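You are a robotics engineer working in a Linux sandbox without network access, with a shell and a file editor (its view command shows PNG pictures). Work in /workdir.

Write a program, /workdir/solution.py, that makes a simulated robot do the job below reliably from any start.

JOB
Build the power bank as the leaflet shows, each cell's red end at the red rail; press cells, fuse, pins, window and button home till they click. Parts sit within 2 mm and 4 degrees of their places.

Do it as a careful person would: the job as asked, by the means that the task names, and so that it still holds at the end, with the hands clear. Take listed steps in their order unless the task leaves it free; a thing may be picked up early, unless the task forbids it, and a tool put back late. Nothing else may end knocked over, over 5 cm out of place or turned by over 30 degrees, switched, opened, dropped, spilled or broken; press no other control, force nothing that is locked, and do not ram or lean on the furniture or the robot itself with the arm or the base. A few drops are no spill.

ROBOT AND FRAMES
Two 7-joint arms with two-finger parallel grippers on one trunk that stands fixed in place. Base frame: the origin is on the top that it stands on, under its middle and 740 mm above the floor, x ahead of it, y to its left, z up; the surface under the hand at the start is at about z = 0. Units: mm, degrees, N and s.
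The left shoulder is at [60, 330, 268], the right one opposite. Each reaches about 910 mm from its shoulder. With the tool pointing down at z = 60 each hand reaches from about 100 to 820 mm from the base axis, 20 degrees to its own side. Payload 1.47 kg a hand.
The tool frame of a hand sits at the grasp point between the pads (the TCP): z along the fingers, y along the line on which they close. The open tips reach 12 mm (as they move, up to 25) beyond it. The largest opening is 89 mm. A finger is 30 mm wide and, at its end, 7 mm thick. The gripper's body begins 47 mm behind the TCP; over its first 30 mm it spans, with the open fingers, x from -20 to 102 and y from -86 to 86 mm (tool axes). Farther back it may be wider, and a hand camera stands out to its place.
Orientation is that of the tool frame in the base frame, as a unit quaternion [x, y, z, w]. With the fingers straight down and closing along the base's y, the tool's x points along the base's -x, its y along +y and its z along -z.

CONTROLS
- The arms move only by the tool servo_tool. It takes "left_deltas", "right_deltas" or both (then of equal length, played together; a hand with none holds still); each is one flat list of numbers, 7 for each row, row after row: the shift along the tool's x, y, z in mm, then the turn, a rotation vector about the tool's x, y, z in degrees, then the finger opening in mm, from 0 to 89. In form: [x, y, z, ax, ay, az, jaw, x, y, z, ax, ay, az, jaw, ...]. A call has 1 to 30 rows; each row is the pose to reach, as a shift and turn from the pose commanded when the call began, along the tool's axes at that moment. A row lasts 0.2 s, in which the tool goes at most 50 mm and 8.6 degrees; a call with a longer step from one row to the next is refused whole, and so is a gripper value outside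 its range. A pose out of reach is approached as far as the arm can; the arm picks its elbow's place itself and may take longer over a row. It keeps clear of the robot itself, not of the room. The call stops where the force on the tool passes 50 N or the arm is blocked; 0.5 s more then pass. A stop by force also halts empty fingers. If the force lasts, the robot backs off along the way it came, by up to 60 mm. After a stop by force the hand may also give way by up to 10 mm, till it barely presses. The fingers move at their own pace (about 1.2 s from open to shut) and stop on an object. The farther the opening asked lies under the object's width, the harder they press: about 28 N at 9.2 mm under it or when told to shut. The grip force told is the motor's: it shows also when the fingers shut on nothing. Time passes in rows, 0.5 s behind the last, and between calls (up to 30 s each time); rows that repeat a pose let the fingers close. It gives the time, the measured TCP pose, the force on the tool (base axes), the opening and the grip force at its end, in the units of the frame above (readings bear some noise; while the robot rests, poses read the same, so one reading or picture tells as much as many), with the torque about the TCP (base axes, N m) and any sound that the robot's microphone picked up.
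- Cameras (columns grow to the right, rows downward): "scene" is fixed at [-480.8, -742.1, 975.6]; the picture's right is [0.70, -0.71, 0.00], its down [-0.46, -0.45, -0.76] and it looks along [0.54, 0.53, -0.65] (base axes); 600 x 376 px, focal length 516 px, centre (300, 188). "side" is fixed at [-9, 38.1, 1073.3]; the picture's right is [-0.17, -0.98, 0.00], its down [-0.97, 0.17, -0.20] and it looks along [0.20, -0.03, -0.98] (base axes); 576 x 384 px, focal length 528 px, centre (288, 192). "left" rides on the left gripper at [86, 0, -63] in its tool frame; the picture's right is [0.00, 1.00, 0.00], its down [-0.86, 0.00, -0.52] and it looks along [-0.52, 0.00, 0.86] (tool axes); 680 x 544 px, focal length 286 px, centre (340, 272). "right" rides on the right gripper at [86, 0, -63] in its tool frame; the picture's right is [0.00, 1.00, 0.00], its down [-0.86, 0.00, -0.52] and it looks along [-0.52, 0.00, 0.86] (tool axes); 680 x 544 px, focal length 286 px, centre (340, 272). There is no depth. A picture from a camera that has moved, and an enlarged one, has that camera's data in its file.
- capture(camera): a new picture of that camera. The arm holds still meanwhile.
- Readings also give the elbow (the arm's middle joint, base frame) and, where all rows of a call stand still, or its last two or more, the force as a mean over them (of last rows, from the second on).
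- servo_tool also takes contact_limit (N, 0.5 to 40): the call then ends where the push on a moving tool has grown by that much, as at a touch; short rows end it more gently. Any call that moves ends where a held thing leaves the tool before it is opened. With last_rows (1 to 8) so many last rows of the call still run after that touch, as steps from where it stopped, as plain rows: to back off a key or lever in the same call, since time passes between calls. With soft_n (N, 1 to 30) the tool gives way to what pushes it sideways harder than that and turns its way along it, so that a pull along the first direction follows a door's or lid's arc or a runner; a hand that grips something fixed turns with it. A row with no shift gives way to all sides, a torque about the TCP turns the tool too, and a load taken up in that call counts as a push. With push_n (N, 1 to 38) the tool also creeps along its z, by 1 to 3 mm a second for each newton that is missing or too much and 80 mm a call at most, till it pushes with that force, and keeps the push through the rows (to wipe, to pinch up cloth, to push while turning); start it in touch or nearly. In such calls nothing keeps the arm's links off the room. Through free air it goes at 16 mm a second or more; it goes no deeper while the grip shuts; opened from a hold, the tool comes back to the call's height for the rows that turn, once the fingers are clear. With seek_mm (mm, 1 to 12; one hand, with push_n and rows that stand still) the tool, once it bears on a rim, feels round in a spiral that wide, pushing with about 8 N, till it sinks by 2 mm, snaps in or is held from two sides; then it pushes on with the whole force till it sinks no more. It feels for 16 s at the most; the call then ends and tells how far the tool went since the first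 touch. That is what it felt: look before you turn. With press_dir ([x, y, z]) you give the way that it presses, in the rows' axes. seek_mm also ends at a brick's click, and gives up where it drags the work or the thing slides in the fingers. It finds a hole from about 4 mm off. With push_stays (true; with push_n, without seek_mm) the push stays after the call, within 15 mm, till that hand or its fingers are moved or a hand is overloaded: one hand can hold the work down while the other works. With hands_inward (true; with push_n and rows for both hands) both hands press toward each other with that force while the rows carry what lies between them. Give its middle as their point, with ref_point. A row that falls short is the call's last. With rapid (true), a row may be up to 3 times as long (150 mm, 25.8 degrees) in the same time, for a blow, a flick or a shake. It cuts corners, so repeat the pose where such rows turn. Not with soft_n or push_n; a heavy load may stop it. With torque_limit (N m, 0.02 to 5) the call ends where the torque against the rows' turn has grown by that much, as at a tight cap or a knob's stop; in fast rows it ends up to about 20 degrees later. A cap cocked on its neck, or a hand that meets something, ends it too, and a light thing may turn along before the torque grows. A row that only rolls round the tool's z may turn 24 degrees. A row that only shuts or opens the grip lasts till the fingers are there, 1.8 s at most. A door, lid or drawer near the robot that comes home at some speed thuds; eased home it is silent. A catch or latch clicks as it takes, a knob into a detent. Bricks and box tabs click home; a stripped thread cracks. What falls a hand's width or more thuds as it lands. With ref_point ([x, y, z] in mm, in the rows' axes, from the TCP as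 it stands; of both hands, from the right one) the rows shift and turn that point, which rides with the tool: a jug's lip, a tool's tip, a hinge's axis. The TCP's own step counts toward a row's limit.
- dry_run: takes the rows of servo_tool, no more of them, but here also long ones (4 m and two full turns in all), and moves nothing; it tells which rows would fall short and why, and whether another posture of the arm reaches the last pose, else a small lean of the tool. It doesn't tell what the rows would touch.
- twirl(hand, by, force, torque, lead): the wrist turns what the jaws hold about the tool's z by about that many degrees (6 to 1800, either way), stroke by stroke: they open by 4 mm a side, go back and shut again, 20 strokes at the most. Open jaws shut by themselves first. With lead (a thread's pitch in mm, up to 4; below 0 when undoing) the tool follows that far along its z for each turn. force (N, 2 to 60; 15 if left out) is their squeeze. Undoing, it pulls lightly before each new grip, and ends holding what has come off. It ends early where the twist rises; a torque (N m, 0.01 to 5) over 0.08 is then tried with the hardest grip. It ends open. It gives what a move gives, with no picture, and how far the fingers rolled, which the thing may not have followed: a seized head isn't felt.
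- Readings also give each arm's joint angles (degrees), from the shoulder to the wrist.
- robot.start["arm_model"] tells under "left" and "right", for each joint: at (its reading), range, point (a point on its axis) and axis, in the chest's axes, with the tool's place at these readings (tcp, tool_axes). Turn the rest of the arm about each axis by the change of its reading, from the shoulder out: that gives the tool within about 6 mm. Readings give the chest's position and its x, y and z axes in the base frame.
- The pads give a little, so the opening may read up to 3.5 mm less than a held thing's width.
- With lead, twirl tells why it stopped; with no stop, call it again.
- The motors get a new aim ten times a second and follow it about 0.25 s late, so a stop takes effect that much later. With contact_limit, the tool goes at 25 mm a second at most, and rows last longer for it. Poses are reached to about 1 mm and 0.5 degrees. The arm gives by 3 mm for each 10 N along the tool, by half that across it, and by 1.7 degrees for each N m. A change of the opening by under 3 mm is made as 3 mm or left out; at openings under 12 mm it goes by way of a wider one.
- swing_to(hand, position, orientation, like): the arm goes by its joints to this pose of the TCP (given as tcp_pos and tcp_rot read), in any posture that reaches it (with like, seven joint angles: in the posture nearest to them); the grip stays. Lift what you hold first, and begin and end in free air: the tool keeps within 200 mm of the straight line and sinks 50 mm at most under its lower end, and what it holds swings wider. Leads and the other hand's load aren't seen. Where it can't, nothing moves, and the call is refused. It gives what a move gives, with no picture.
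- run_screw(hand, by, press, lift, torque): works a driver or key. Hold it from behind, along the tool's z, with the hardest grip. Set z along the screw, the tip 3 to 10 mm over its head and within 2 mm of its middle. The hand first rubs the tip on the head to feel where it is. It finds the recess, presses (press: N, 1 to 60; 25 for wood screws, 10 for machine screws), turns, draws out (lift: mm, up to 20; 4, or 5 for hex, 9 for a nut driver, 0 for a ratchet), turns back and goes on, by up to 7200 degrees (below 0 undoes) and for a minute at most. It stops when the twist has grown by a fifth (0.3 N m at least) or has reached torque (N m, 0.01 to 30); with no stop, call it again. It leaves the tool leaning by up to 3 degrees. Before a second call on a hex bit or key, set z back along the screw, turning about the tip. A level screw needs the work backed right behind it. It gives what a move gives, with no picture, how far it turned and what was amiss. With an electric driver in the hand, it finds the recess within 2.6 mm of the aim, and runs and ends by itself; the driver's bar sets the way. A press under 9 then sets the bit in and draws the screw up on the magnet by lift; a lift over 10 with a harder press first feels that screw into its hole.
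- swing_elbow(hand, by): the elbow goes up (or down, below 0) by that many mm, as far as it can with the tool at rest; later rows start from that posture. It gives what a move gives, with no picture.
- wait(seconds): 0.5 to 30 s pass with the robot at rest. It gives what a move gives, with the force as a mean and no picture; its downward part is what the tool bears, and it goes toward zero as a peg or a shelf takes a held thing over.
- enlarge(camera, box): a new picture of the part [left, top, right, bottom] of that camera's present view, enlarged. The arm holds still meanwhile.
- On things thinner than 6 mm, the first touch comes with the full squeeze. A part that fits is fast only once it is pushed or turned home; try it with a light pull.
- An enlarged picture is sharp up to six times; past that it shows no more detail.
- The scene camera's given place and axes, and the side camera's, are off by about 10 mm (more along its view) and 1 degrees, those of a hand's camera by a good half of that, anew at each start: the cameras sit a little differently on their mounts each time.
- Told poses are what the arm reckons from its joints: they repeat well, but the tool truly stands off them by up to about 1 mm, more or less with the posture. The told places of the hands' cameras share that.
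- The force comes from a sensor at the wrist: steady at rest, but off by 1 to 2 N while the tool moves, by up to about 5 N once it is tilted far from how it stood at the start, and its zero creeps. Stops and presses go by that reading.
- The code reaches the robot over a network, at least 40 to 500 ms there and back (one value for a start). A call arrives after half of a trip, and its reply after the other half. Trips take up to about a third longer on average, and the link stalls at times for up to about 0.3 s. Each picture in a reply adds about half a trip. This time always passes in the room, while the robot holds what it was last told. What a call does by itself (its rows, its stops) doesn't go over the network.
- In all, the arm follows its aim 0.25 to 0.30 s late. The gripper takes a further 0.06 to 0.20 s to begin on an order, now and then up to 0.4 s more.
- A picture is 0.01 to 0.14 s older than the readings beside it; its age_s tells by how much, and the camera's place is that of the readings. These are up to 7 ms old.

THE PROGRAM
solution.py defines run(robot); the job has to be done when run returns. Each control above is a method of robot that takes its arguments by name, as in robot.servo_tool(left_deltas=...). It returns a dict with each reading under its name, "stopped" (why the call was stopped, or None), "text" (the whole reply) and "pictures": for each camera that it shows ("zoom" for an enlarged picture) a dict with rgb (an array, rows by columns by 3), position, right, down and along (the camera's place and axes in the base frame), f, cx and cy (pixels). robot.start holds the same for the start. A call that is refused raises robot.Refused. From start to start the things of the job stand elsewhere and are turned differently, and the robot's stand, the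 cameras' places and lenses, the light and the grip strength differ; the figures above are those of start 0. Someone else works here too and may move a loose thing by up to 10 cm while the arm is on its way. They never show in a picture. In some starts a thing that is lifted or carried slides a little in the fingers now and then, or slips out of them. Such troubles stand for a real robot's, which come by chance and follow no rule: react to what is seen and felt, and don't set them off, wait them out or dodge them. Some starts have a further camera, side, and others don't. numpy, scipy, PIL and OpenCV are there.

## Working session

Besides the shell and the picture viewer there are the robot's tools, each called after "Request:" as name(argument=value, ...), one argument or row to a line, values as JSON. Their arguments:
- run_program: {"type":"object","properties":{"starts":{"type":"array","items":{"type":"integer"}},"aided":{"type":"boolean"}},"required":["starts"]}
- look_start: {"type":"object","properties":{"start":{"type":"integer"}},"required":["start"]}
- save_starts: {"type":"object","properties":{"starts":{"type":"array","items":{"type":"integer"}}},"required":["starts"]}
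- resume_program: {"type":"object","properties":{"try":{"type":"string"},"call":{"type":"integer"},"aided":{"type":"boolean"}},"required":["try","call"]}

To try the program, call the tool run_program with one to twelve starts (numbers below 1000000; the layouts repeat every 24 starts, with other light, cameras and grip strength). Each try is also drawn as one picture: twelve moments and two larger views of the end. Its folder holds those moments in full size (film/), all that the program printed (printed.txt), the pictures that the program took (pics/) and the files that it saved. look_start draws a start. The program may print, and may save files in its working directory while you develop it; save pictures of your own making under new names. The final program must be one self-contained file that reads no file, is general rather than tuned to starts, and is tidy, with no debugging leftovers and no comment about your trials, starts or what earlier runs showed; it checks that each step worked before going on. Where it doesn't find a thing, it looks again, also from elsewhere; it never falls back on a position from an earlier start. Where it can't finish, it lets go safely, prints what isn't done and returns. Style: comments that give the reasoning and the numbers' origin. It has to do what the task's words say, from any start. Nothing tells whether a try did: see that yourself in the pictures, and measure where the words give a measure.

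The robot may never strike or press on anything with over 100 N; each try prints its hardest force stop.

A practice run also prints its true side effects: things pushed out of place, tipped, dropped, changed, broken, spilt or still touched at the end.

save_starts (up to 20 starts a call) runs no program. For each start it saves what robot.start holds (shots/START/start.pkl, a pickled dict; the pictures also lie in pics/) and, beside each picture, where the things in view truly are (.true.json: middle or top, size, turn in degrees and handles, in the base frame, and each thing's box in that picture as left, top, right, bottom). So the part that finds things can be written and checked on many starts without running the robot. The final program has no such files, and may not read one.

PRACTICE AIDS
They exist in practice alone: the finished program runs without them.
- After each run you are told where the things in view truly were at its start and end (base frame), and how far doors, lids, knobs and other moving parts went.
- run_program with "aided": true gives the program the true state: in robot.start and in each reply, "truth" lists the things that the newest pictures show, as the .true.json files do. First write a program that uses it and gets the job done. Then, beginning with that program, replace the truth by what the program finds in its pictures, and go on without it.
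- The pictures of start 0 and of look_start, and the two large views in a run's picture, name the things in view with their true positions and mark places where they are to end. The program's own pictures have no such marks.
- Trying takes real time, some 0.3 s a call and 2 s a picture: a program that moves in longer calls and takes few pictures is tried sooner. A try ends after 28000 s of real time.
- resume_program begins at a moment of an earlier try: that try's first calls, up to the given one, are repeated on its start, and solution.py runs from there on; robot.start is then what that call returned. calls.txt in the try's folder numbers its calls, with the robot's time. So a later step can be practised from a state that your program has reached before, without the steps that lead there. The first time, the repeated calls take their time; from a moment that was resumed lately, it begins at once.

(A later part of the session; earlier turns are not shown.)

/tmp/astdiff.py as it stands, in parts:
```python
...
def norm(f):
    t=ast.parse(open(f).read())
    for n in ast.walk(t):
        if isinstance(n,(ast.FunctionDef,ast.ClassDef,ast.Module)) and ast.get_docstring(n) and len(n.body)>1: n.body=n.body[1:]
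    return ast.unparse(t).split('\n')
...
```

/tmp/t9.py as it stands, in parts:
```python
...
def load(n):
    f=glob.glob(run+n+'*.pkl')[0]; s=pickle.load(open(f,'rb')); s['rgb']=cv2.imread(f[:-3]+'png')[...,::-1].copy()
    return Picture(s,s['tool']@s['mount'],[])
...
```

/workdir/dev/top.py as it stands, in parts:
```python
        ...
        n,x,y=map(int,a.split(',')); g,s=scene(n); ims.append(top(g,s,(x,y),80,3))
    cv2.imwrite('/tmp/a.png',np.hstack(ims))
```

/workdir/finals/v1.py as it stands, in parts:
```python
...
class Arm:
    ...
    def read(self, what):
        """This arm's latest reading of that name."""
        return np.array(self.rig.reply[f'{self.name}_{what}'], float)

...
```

```bash
cd /workdir; ls runs/047_start102; ls runs/047_start102/pics | wc -l; ls runs/047_start102/pics | head -5; ls runs/047_start102/film; head -c 1500 runs/047_start102/calls.txt; grep -c -i -E "snap|click" runs/047_start10*/calls.txt; du -sh runs; df -h /workdir | tail -1
```

```text
calls.txt
film
film.png
pics
printed.txt
solution.py
440
000_left.json
000_left.png
000_right.json
000_right.png
000_scene.json
00_0s.png
01_51s.png
02_100s.png
03_175s.png
04_276s.png
05_431s.png
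06_662s.png
07_864s.png
08_1066s.png
09_1257s.png
10_1547s.png
11_1872s.png
1 2.0 s dry_run
2 3.0 s servo_tool
3 5.0 s swing_to
4 6.8 s swing_to
5 13.4 s swing_to
6 14.2 s servo_tool
7 15.0 s servo_tool
8 15.1 s capture
9 15.3 s enlarge
10 15.4 s enlarge
11 17.3 s servo_tool
12 17.4 s enlarge
13 19.4 s swing_to
14 25.5 s swing_to
15 26.4 s servo_tool
16 26.4 s capture
17 26.6 s enlarge
18 26.8 s enlarge
19 28.6 s servo_tool
20 28.7 s enlarge
21 30.7 s swing_to
22 32.5 s servo_tool
23 36.8 s servo_tool
24 36.9 s enlarge
25 37.0 s enlarge
26 37.1 s enlarge
27 37.3 s enlarge
28 44.2 s swing_to
29 45.1 s servo_tool
30 45.1 s enlarge
31 51.5 s swing_to
32 51.5 s enlarge
33 53.3 s servo_tool
34 53.3 s enlarge
35 58.5 s servo_tool
36 58.5 s enlarge
37 60.8 s swing_to
38 62.6 s servo_tool
39 65.4 s swing_to
40 68.0 s swing_to
41 69.8 s swing_to
42 70.8 s servo_tool
43 70.9 s enlarge
44 72.6 s servo_tool
45 72.7 s enlarge
46 72.9 s dry_run
47 76.1 s servo_tool
48 76.2 s enlarge
49 79.5 s servo_tool
50 79.6 s enlarge
51 82.5 s swing_to
52 83.9 s swing_to
53 84.9 s swing_to
54 88.4 s servo_tool
55 88.5 s enlarge
56 88.6 s enlarge
57 88.8 s enlarge
58 88.9 s enlarge
59 90.7 s swing_to
60 95.0 s servo_tool
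61 95.0 s enlarge
62 95.2 s enlarge
63 95.3 s enlarge
64 95.4 s enlarge
65 98.0 s servo_tool
66 98.0 s enlarge
67 98.2 s enlarge
68 98.3 s enlarge
69 98.4 s enlarge
70 100.4 s servo_tool
71 100.5 s enlarge
72 100.6 s enlarge
73 100.7 s enlarge
74 100.8 s enlarge
75 130.9 s dry_run
76 134.7 s servo_tool
77 134.8 s enlarge
78 139.1 s servo_tool
79 139.2 s enlargeruns/047_start100/calls.txt:0
runs/047_start101/calls.txt:0
runs/047_start102/calls.txt:0
runs/047_start103/calls.txt:0
runs/047_start104/calls.txt:0
12G	runs
/dev/vda        252G   15G   67G  18% /
```

View /workdir/runs/047_start90/film.png

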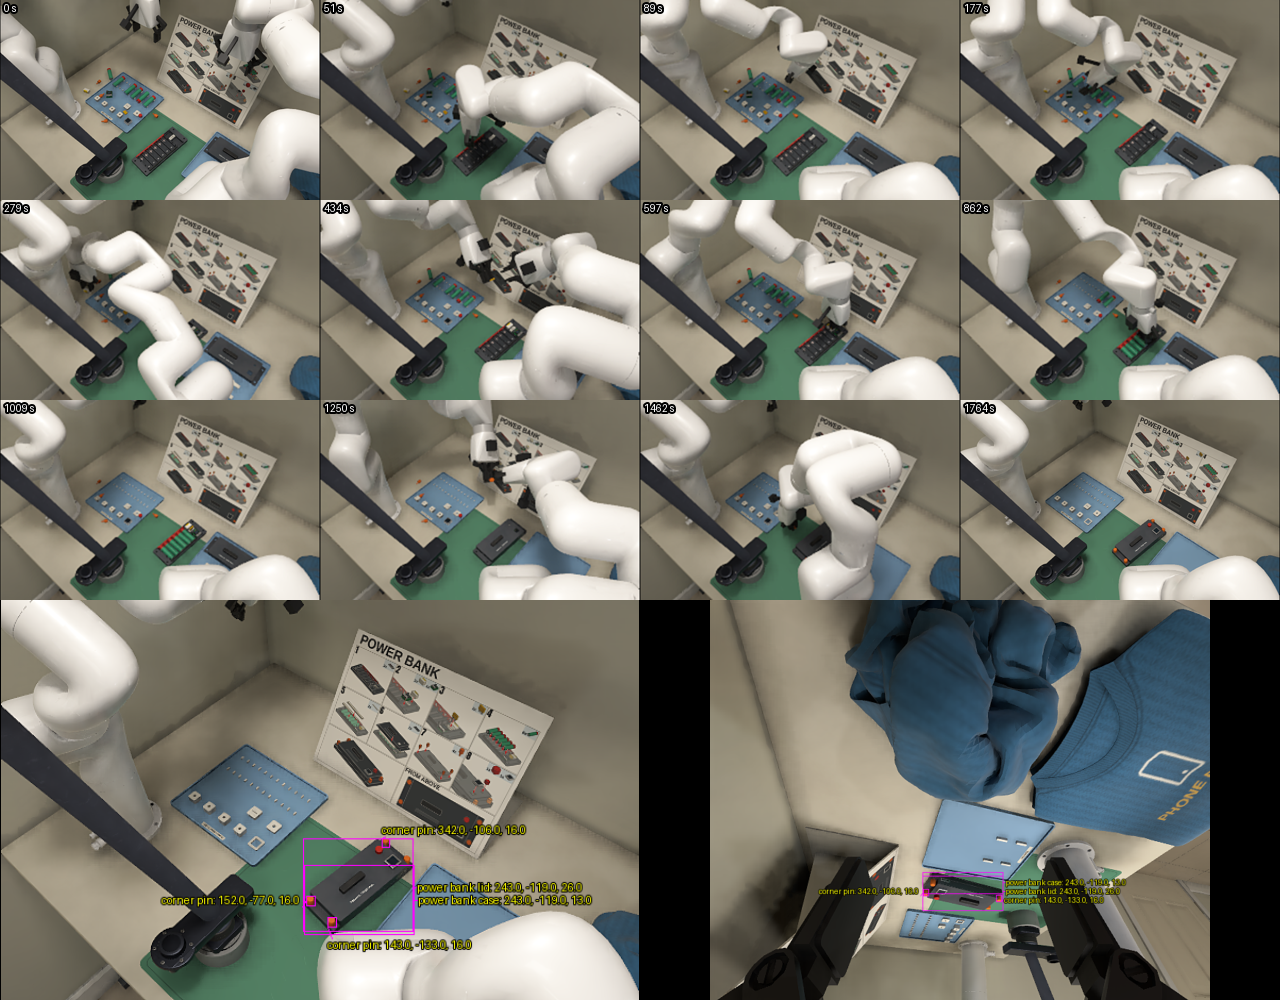

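```bash
cd /workdir; ls runs/047_start102/pics | sed -n '9,14p;436,440p'; cat $(ls runs/047_start102/pics/*zoom*.json | tail -1); echo; cat runs/047_start102/printed.txt | head -3
```

```text
010_right.json
010_right.png
011_zoom.json
011_zoom.png
012_zoom.json
012_zoom.png
979_zoom.png
993_zoom.json
993_zoom.png
998_zoom.json
998_zoom.png
{"position": [223.4, 82.2, 206.3], "right": [0.8661, 0.4999, -0.0014], "down": [0.4847, -0.8405, -0.2424], "along": [-0.1223, 0.2092, -0.9702], "f": 1590.0, "cx": 334.4, "cy": 416.3, "age_s": 0.038}
Fitted: board; 17 to go.
Fitted: torch; 16 to go.
Fitted: fuse; 15 to go.
```

```bash
cd /workdir; cat > dev/ends.py <<'E'
# ends.py run : for each try the picture before the lid and the last one
import sys,glob,json,cv2,numpy as np
rows=[]
for d in sorted(glob.glob(f'/workdir/runs/{sys.argv[1]}_start*')):
    fs=sorted(glob.glob(d+'/pics/*_zoom.json'),key=lambda f:int(f.split('/')[-1].split('_')[0]))
    aim=[]
    for f in fs:
        j=json.load(open(f)); r=np.array(j['along'])+np.array(j['right'])*(340-j['cx'])/j['f']+np.array(j['down'])*(272-j['cy'])/j['f']
        p=np.array(j['position']); aim.append(p+r*(15-p[2])/r[2])
    aim=np.array(aim)
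    ks=[k for k in range(60,len(fs)) if np.linalg.norm(aim[k,:2]-(310,-312))<45 and json.load(open(fs[k]))['f']<560]
    k=ks[0] if ks else len(fs)//2
    ims=[]
    for i in (k-1,len(fs)-1):
        im=cv2.resize(cv2.imread(fs[i][:-4]+'png'),(400,320),interpolation=cv2.INTER_AREA); im=np.clip(255*(im/255.)**0.75,0,255).astype(np.uint8)
        cv2.putText(im,d.split('start')[-1]+' '+fs[i].split('/')[-1][:-10],(4,16),0,.55,(0,255,255),2); ims.append(im)
    rows.append(np.hstack(ims))
while len(rows)%2: rows.append(0*rows[0])
cv2.imwrite('/tmp/a.png',np.vstack([np.hstack(rows[i:i+2]) for i in range(0,len(rows),2)]))
E
python3 dev/ends.py 047
```

```text
(no output)
```

View /tmp/a.png

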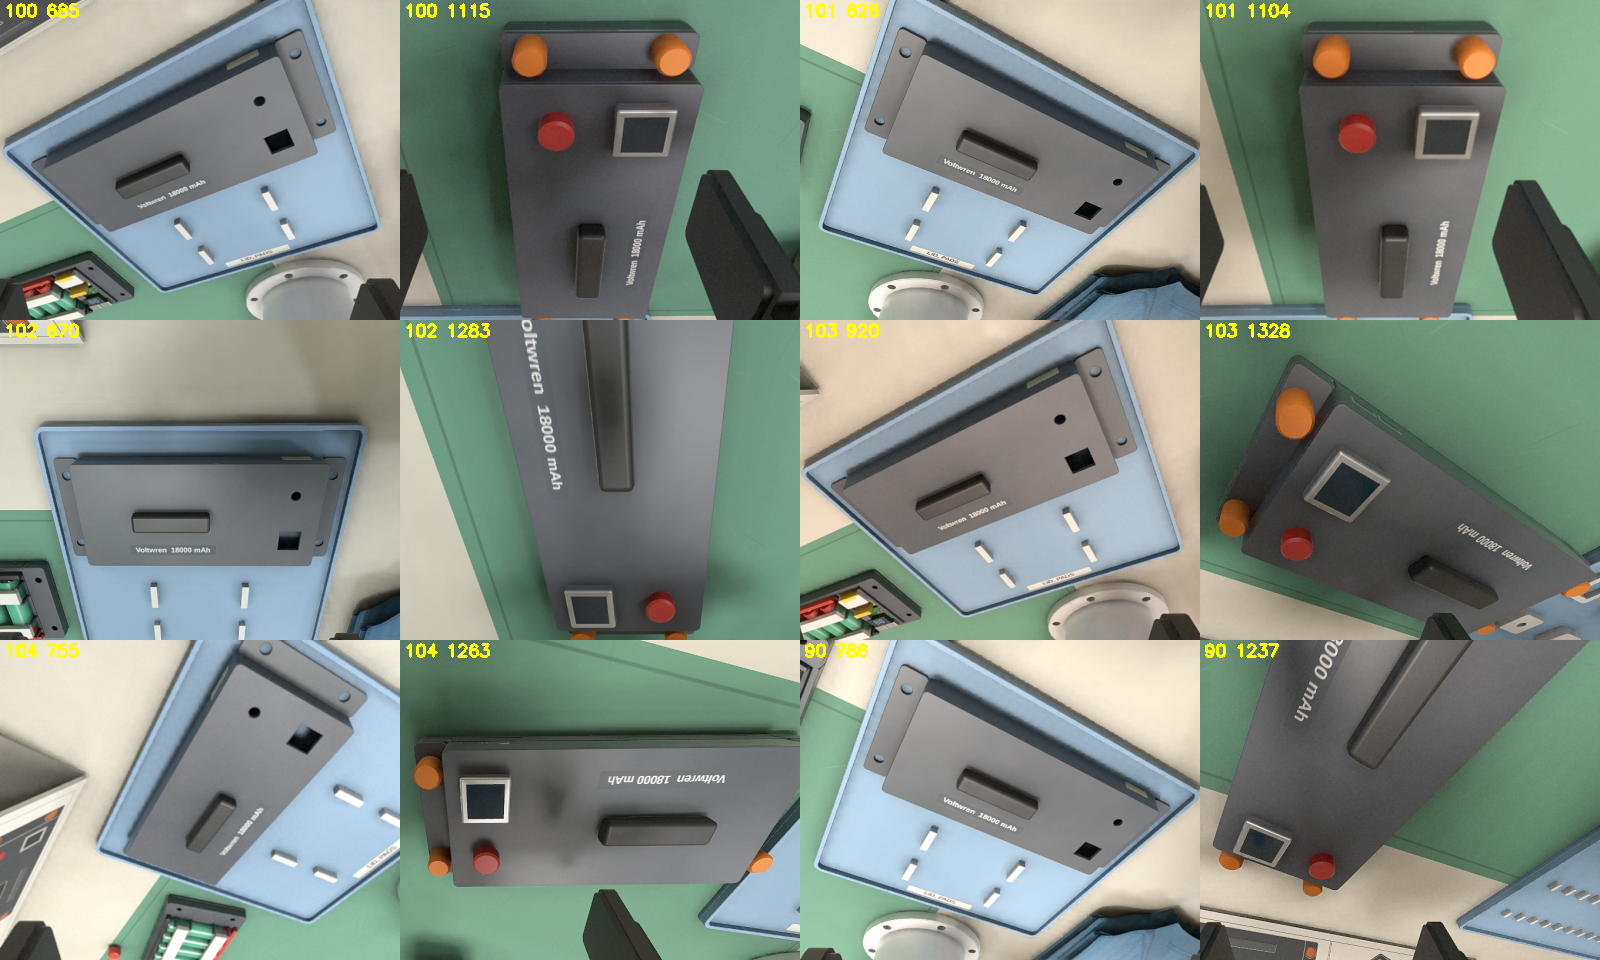

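```bash
cd /workdir; python3 - <<'E'
s=open('dev/ends.py').read()
s=s.replace("    ims=[]\n","    while np.linalg.norm(aim[k-1,:2]-(310,-312))<120: k-=1\n    ims=[]\n")
s=s.replace("for i in (k-1,len(fs)-1):","for i in ((k-1,len(fs)-1) if len(sys.argv)<3 else (k-1,k-2)):")
open('dev/ends.py','w').write(s)
E
python3 dev/ends.py 047 a
```

```text
(no output)
```

View /tmp/a.png

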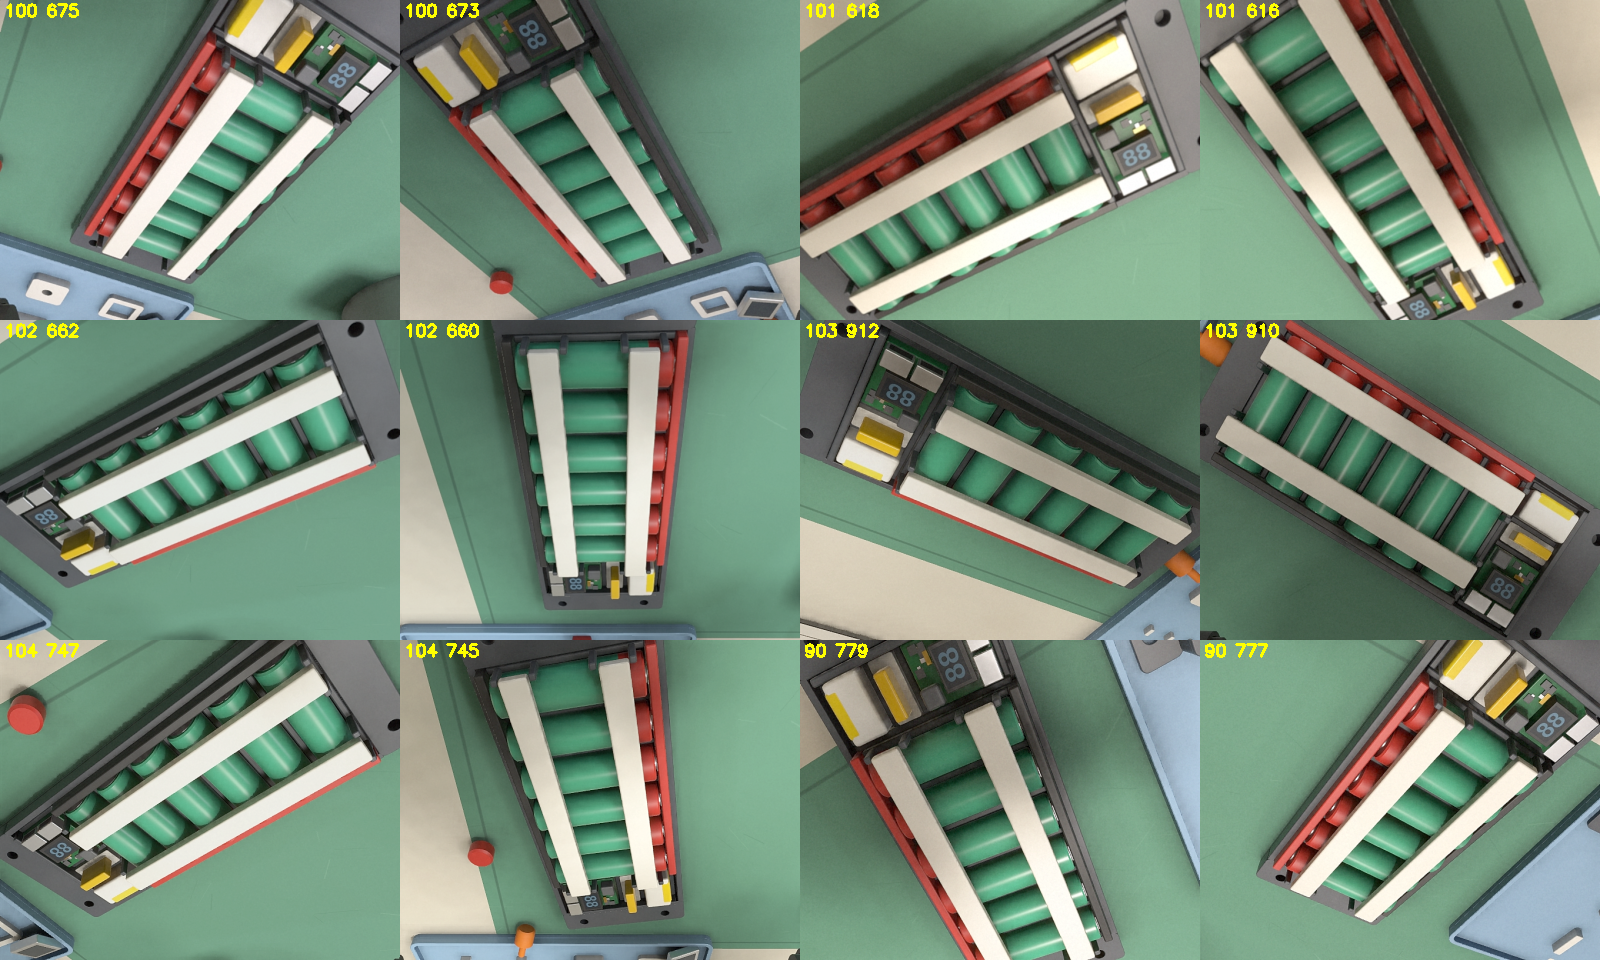

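Request:
run_program(
  starts=[105,106,107,108,109,110],
)

```text
start 105: the program ran to its end; ended at 1650 s after 967 calls; force stops 0; side effects: none; picture: runs/048_start105/film.png
truly, at the start (base frame, mm): power bank case middle [213.0, -70.0, 13.0], turned -90.0 degrees; socket board middle [233.0, 195.0, 12.0], turned -174.0 degrees; torch module middle [221.0, 352.0, 8.0], turned 180.0 degrees; cell pad middle [228.0, -312.0, 14.0], turned -90.0 degrees; cell pad middle [183.0, -312.0, 14.0], turned -90.0 degrees; power bank lid middle [310.0, -312.0, 18.0], turned -90.0 degrees; flat fuse middle [248.0, 145.0, 15.0], turned -88.0 degrees; round cell middle [320.0, 272.0, 14.0], turned -88.0 degrees; round cell middle [304.0, 365.0, 9.0], turned -78.0 degrees; round cell middle [322.0, 200.0, 14.0], turned -88.0 degrees; round cell middle [323.0, 164.0, 14.0], turned -88.0 degrees; round cell middle [324.0, 128.0, 14.0], turned 92.0 degrees; round cell middle [325.0, 92.0, 14.0], turned -88.0 degrees; corner pin middle [172.0, 235.0, 11.0], turned -25.0 degrees; corner pin middle [340.0, 243.0, 11.0], turned -161.0 degrees; corner pin middle [133.0, 225.0, 7.0], turned -4.0 degrees
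truly, at the end (base frame, mm): power bank case middle [209.0, -68.0, 13.0], turned -91.0 degrees; socket board middle [190.0, -135.0, 11.0], turned -91.0 degrees; torch module middle [232.0, -136.0, 11.0], turned -92.0 degrees; cell pad middle [230.0, -52.0, 24.0], turned 88.0 degrees; cell pad middle [190.0, -51.0, 24.0], turned -91.0 degrees; power bank lid middle [209.0, -68.0, 26.0], turned -91.0 degrees; flat fuse middle [215.0, -136.0, 14.0], turned -91.0 degrees; round cell middle [211.0, -18.0, 12.0], turned -92.0 degrees; round cell middle [211.0, 4.0, 13.0], turned -92.0 degrees; round cell middle [209.0, -85.0, 12.0], turned -92.0 degrees; round cell middle [210.0, -40.0, 12.0], turned -91.0 degrees; round cell middle [209.0, -63.0, 12.0], turned -92.0 degrees; round cell middle [208.0, -107.0, 12.0], turned -91.0 degrees; corner pin middle [179.0, -164.0, 15.0], turned -79.0 degrees; corner pin middle [240.0, 28.0, 16.0], turned -73.0 degrees; corner pin middle [184.0, 29.0, 16.0], turned -89.0 degrees
Fitted: board; 17 to go.
Fitted: torch; 16 to go.
Fitted: fuse; 15 to go.
Fitted: cell; 14 to go.
Fitted: cell; 13 to go.
Fitted: cell; 12 to go.
Fitted: cell; 11 to go.
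Fitted: cell; 10 to go.
Fitted: cell; 9 to go.
Fitted: pad; 8 to go.
Fitted: pad; 7 to go.
Fitted: lid; 6 to go.
Fitted: pin; 5 to go.
Fitted: pin; 4 to go.
Fitted: pin; 3 to go.
Fitted: pin; 2 to go.
Fitted: window; 1 to go.
Fitted: button; 0 to go.

start 106: the program ran to its end; ended at 1722 s after 1155 calls; force stops 0; side effects: none; picture: runs/048_start106/film.png
truly, at the start (base frame, mm): power bank case middle [198.0, -94.0, 13.0], turned -5.0 degrees; socket board middle [315.0, 381.0, 8.0], turned 170.0 degrees; torch module middle [162.0, 324.0, 8.0], turned -147.0 degrees; cell pad middle [228.0, -312.0, 14.0], turned -90.0 degrees; cell pad middle [183.0, -312.0, 14.0], turned -90.0 degrees; power bank lid middle [310.0, -312.0, 18.0], turned -90.0 degrees; flat fuse middle [301.0, -4.0, 3.0], turned -134.0 degrees; round cell middle [249.0, 383.0, 9.0], turned -84.0 degrees; round cell middle [313.0, 239.0, 14.0], turned 90.0 degrees; round cell middle [313.0, 203.0, 14.0], turned -90.0 degrees; round cell middle [313.0, 167.0, 14.0], turned -90.0 degrees; round cell middle [409.0, 137.0, 9.0], turned -177.0 degrees; round cell middle [313.0, 95.0, 14.0], turned -90.0 degrees; corner pin middle [251.0, 220.0, 11.0], turned -151.0 degrees; corner pin middle [253.0, 169.0, 11.0], turned 26.0 degrees; corner pin middle [394.0, 242.0, 7.0], turned 81.0 degrees
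truly, at the end (base frame, mm): power bank case middle [241.0, -124.0, 13.0], turned -7.0 degrees; socket board middle [306.0, -149.0, 11.0], turned -7.0 degrees; torch module middle [311.0, -108.0, 11.0], turned -7.0 degrees; cell pad middle [222.0, -143.0, 25.0], turned 173.0 degrees; cell pad middle [227.0, -103.0, 25.0], turned -7.0 degrees; power bank lid middle [241.0, -125.0, 26.0], turned -7.0 degrees; flat fuse middle [309.0, -124.0, 14.0], turned 173.0 degrees; round cell middle [169.0, -116.0, 13.0], turned -7.0 degrees; round cell middle [280.0, -129.0, 13.0], turned -6.0 degrees; round cell middle [235.0, -124.0, 12.0], turned -6.0 degrees; round cell middle [213.0, -121.0, 12.0], turned -6.0 degrees; round cell middle [191.0, -119.0, 13.0], turned 174.0 degrees; round cell middle [257.0, -126.0, 12.0], turned -7.0 degrees; corner pin middle [340.0, -108.0, 16.0], turned -178.0 degrees; corner pin middle [142.0, -141.0, 16.0], turned -147.0 degrees; corner pin middle [148.0, -85.0, 16.0], turned -80.0 degrees
Fitted: board; 17 to go.
Fitted: torch; 16 to go.
Fitted: fuse; 15 to go.
Fitted: cell; 14 to go.
Fitted: cell; 13 to go.
Fitted: cell; 12 to go.
Fitted: cell; 11 to go.
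Fitted: cell; 10 to go.
Fitted: cell; 9 to go.
Fitted: pad; 8 to go.
Fitted: pad; 7 to go.
Fitted: lid; 6 to go.
Fitted: pin; 5 to go.
Fitted: pin; 4 to go.
Looking again, as the right hand missed the pin.
Fitted: pin; 3 to go.
Fitted: pin; 2 to go.
Fitted: window; 1 to go.
Fitted: button; 0 to go.

start 107: the program ran to its end; ended at 1650 s after 1044 calls; force stops 0; side effects: none; picture: runs/048_start107/film.png
truly, at the start (base frame, mm): power bank case middle [213.0, -70.0, 13.0], turned -90.0 degrees; socket board middle [307.0, 375.0, 8.0], turned 151.0 degrees; torch module middle [214.0, 168.0, 12.0], turned -94.0 degrees; cell pad middle [228.0, -312.0, 14.0], turned -90.0 degrees; cell pad middle [183.0, -312.0, 14.0], turned -90.0 degrees; power bank lid middle [310.0, -312.0, 18.0], turned -90.0 degrees; flat fuse middle [296.0, 0.0, 3.0], turned 161.0 degrees; round cell middle [256.0, 273.0, 14.0], turned -87.0 degrees; round cell middle [313.0, 239.0, 14.0], turned 90.0 degrees; round cell middle [313.0, 203.0, 14.0], turned -90.0 degrees; round cell middle [313.0, 167.0, 14.0], turned -90.0 degrees; round cell middle [313.0, 131.0, 14.0], turned 90.0 degrees; round cell middle [313.0, 95.0, 14.0], turned -90.0 degrees; corner pin middle [139.0, 164.0, 10.0], turned 176.0 degrees; corner pin middle [384.0, 314.0, 7.0], turned 160.0 degrees; corner pin middle [196.0, 314.0, 10.0], turned 63.0 degrees
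truly, at the end (base frame, mm): power bank case middle [205.0, -65.0, 13.0], turned -90.0 degrees; socket board middle [187.0, -133.0, 11.0], turned -90.0 degrees; torch module middle [230.0, -133.0, 11.0], turned -90.0 degrees; cell pad middle [225.0, -48.0, 24.0], turned 90.0 degrees; cell pad middle [185.0, -49.0, 24.0], turned -90.0 degrees; power bank lid middle [205.0, -65.0, 26.0], turned -90.0 degrees; flat fuse middle [213.0, -134.0, 14.0], turned -90.0 degrees; round cell middle [205.0, -82.0, 13.0], turned -91.0 degrees; round cell middle [205.0, -38.0, 12.0], turned -90.0 degrees; round cell middle [205.0, -16.0, 13.0], turned -90.0 degrees; round cell middle [205.0, 7.0, 12.0], turned -90.0 degrees; round cell middle [205.0, -60.0, 12.0], turned -90.0 degrees; round cell middle [205.0, -104.0, 12.0], turned -90.0 degrees; corner pin middle [176.0, -162.0, 16.0], turned -78.0 degrees; corner pin middle [177.0, 31.0, 16.0], turned -79.0 degrees; corner pin middle [232.0, -162.0, 16.0], turned -56.0 degrees
Fitted: board; 17 to go.
Fitted: torch; 16 to go.
Fitted: fuse; 15 to go.
Fitted: cell; 14 to go.
Fitted: cell; 13 to go.
Fitted: cell; 12 to go.
Fitted: cell; 11 to go.
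Fitted: cell; 10 to go.
Fitted: cell; 9 to go.
Fitted: pad; 8 to go.
Fitted: pad; 7 to go.
Fitted: lid; 6 to go.
Fitted: pin; 5 to go.
Fitted: pin; 4 to go.
Fitted: pin; 3 to go.
Fitted: pin; 2 to go.
Fitted: window; 1 to go.
Fitted: button; 0 to go.

start 108: the program ran to its end; ended at 2075 s after 1063 calls; force stops 0; side effects: none; picture: runs/048_start108/film.png
truly, at the start (base frame, mm): power bank case middle [188.0, -72.0, 13.0], turned -85.0 degrees; socket board middle [372.0, 353.0, 8.0], turned 80.0 degrees; torch module middle [161.0, 200.0, 12.0], turned -16.0 degrees; cell pad middle [228.0, -312.0, 14.0], turned -90.0 degrees; cell pad middle [183.0, -312.0, 14.0], turned -90.0 degrees; power bank lid middle [310.0, -312.0, 18.0], turned -90.0 degrees; flat fuse middle [279.0, 25.0, 3.0], turned 162.0 degrees; round cell middle [305.0, 390.0, 9.0], turned 6.0 degrees; round cell middle [313.0, 239.0, 14.0], turned 90.0 degrees; round cell middle [313.0, 203.0, 14.0], turned -90.0 degrees; round cell middle [313.0, 167.0, 14.0], turned -90.0 degrees; round cell middle [313.0, 131.0, 14.0], turned 90.0 degrees; round cell middle [313.0, 95.0, 14.0], turned -90.0 degrees; corner pin middle [221.0, 251.0, 11.0], turned 24.0 degrees; corner pin middle [215.0, 411.0, 7.0], turned 29.0 degrees; corner pin middle [271.0, 292.0, 11.0], turned -82.0 degrees
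truly, at the end (base frame, mm): power bank case middle [213.0, -61.0, 13.0], turned -86.0 degrees; socket board middle [201.0, -130.0, 11.0], turned -86.0 degrees; torch module middle [243.0, -127.0, 11.0], turned -85.0 degrees; cell pad middle [232.0, -43.0, 25.0], turned 94.0 degrees; cell pad middle [192.0, -46.0, 25.0], turned -86.0 degrees; power bank lid middle [213.0, -60.0, 26.0], turned -86.0 degrees; flat fuse middle [226.0, -128.0, 14.0], turned -86.0 degrees; round cell middle [208.0, 11.0, 13.0], turned -86.0 degrees; round cell middle [211.0, -33.0, 13.0], turned -86.0 degrees; round cell middle [210.0, -11.0, 13.0], turned -86.0 degrees; round cell middle [213.0, -55.0, 13.0], turned -85.0 degrees; round cell middle [215.0, -77.0, 13.0], turned -85.0 degrees; round cell middle [216.0, -100.0, 13.0], turned -85.0 degrees; corner pin middle [193.0, -159.0, 16.0], turned 104.0 degrees; corner pin middle [249.0, -155.0, 15.0], turned 107.0 degrees; corner pin middle [178.0, 34.0, 16.0], turned -75.0 degrees
Fitted: board; 17 to go.
Fitted: torch; 16 to go.
Fitted: fuse; 15 to go.
Fitted: cell; 14 to go.
Fitted: cell; 13 to go.
Fitted: cell; 12 to go.
Fitted: cell; 11 to go.
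Fitted: cell; 10 to go.
Fitted: cell; 9 to go.
Fitted: pad; 8 to go.
Fitted: pad; 7 to go.
Fitted: lid; 6 to go.
Fitted: pin; 5 to go.
Fitted: pin; 4 to go.
Fitted: pin; 3 to go.
Fitted: pin; 2 to go.
Fitted: window; 1 to go.
Fitted: button; 0 to go.

start 109: the program ran to its end; ended at 1725 s after 1146 calls; force stops 0; side effects: none; picture: runs/048_start109/film.png
truly, at the start (base frame, mm): power bank case middle [213.0, -70.0, 13.0], turned -90.0 degrees; socket board middle [312.0, 279.0, 12.0], turned 71.0 degrees; torch module middle [182.0, 375.0, 8.0], turned 78.0 degrees; cell pad middle [229.0, -308.0, 14.0], turned -88.0 degrees; cell pad middle [184.0, -310.0, 14.0], turned -88.0 degrees; power bank lid middle [311.0, -305.0, 18.0], turned -88.0 degrees; flat fuse middle [214.0, 160.0, 7.0], turned 160.0 degrees; round cell middle [385.0, 359.0, 9.0], turned -14.0 degrees; round cell middle [313.0, 239.0, 14.0], turned 90.0 degrees; round cell middle [313.0, 203.0, 14.0], turned -90.0 degrees; round cell middle [313.0, 167.0, 14.0], turned -90.0 degrees; round cell middle [313.0, 131.0, 14.0], turned 90.0 degrees; round cell middle [313.0, 95.0, 14.0], turned -90.0 degrees; corner pin middle [130.0, 257.0, 7.0], turned -148.0 degrees; corner pin middle [285.0, 341.0, 7.0], turned -63.0 degrees; corner pin middle [224.0, 313.0, 10.0], turned 57.0 degrees
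truly, at the end (base frame, mm): power bank case middle [210.0, -65.0, 13.0], turned -91.0 degrees; socket board middle [192.0, -132.0, 11.0], turned -91.0 degrees; torch module middle [234.0, -133.0, 11.0], turned -91.0 degrees; cell pad middle [190.0, -48.0, 25.0], turned 89.0 degrees; cell pad middle [230.0, -48.0, 25.0], turned -90.0 degrees; power bank lid middle [209.0, -65.0, 26.0], turned -91.0 degrees; flat fuse middle [217.0, -133.0, 14.0], turned 89.0 degrees; round cell middle [211.0, 7.0, 12.0], turned -91.0 degrees; round cell middle [209.0, -104.0, 13.0], turned -90.0 degrees; round cell middle [209.0, -81.0, 13.0], turned -90.0 degrees; round cell middle [210.0, -37.0, 13.0], turned -91.0 degrees; round cell middle [210.0, -15.0, 13.0], turned -90.0 degrees; round cell middle [210.0, -59.0, 12.0], turned -91.0 degrees; corner pin middle [183.0, 32.0, 17.0], turned 52.0 degrees; corner pin middle [180.0, -161.0, 15.0], turned 93.0 degrees; corner pin middle [239.0, 31.0, 16.0], turned 83.0 degrees
Fitted: board; 17 to go.
Fitted: torch; 16 to go.
Fitted: fuse; 15 to go.
Fitted: cell; 14 to go.
Fitted: cell; 13 to go.
Fitted: cell; 12 to go.
Fitted: cell; 11 to go.
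Fitted: cell; 10 to go.
Fitted: cell; 9 to go.
Looking again, as no pad is to be seen.
Fitted: pad; 8 to go.
Fitted: pad; 7 to go.
Looking again, as no lid is to be seen.
Fitted: lid; 6 to go.
Looking again, as the right hand has lost its part.
Fitted: pin; 5 to go.
Fitted: pin; 4 to go.
Fitted: pin; 3 to go.
Fitted: pin; 2 to go.
Fitted: window; 1 to go.
Fitted: button; 0 to go.

start 110: the program ran to its end; ended at 1641 s after 1062 calls; force stops 0; side effects: none; picture: runs/048_start110/film.png
truly, at the start (base frame, mm): power bank case middle [213.0, -70.0, 13.0], turned -90.0 degrees; socket board middle [258.0, 335.0, 8.0], turned 173.0 degrees; torch module middle [168.0, 404.0, 8.0], turned -115.0 degrees; cell pad middle [232.0, -311.0, 14.0], turned -90.0 degrees; cell pad middle [187.0, -312.0, 14.0], turned -90.0 degrees; power bank lid middle [314.0, -311.0, 18.0], turned -90.0 degrees; flat fuse middle [214.0, 136.0, 7.0], turned -60.0 degrees; round cell middle [293.0, 396.0, 9.0], turned -64.0 degrees; round cell middle [224.0, 231.0, 13.0], turned 150.0 degrees; round cell middle [313.0, 203.0, 14.0], turned -90.0 degrees; round cell middle [313.0, 167.0, 14.0], turned -90.0 degrees; round cell middle [313.0, 131.0, 14.0], turned 90.0 degrees; round cell middle [313.0, 95.0, 14.0], turned -90.0 degrees; corner pin middle [198.0, 356.0, 7.0], turned 146.0 degrees; corner pin middle [167.0, 198.0, 11.0], turned 18.0 degrees; corner pin middle [359.0, 323.0, 7.0], turned 86.0 degrees
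truly, at the end (base frame, mm): power bank case middle [207.0, -66.0, 13.0], turned -91.0 degrees; socket board middle [190.0, -134.0, 11.0], turned -91.0 degrees; torch module middle [232.0, -134.0, 11.0], turned -90.0 degrees; cell pad middle [227.0, -48.0, 25.0], turned 89.0 degrees; cell pad middle [188.0, -49.0, 24.0], turned -91.0 degrees; power bank lid middle [207.0, -66.0, 26.0], turned -91.0 degrees; flat fuse middle [215.0, -134.0, 14.0], turned -90.0 degrees; round cell middle [208.0, 6.0, 12.0], turned -91.0 degrees; round cell middle [207.0, -105.0, 13.0], turned -91.0 degrees; round cell middle [208.0, -38.0, 13.0], turned -90.0 degrees; round cell middle [208.0, -16.0, 13.0], turned -90.0 degrees; round cell middle [207.0, -83.0, 13.0], turned -90.0 degrees; round cell middle [207.0, -61.0, 12.0], turned -90.0 degrees; corner pin middle [178.0, -162.0, 15.0], turned 101.0 degrees; corner pin middle [181.0, 31.0, 16.0], turned -127.0 degrees; corner pin middle [234.0, -163.0, 15.0], turned 33.0 degrees
Fitted: board; 17 to go.
Fitted: torch; 16 to go.
Fitted: fuse; 15 to go.
Fitted: cell; 14 to go.
Fitted: cell; 13 to go.
Fitted: cell; 12 to go.
Fitted: cell; 11 to go.
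Fitted: cell; 10 to go.
Fitted: cell; 9 to go.
Fitted: pad; 8 to go.
Fitted: pad; 7 to go.
Fitted: lid; 6 to go.
Fitted: pin; 5 to go.
Fitted: pin; 4 to go.
Fitted: pin; 3 to go.
Fitted: pin; 2 to go.
Fitted: window; 1 to go.
Fitted: button; 0 to go.
```

```bash
cd /workdir; python3 dev/ends.py 048
```

```text
(no output)
```

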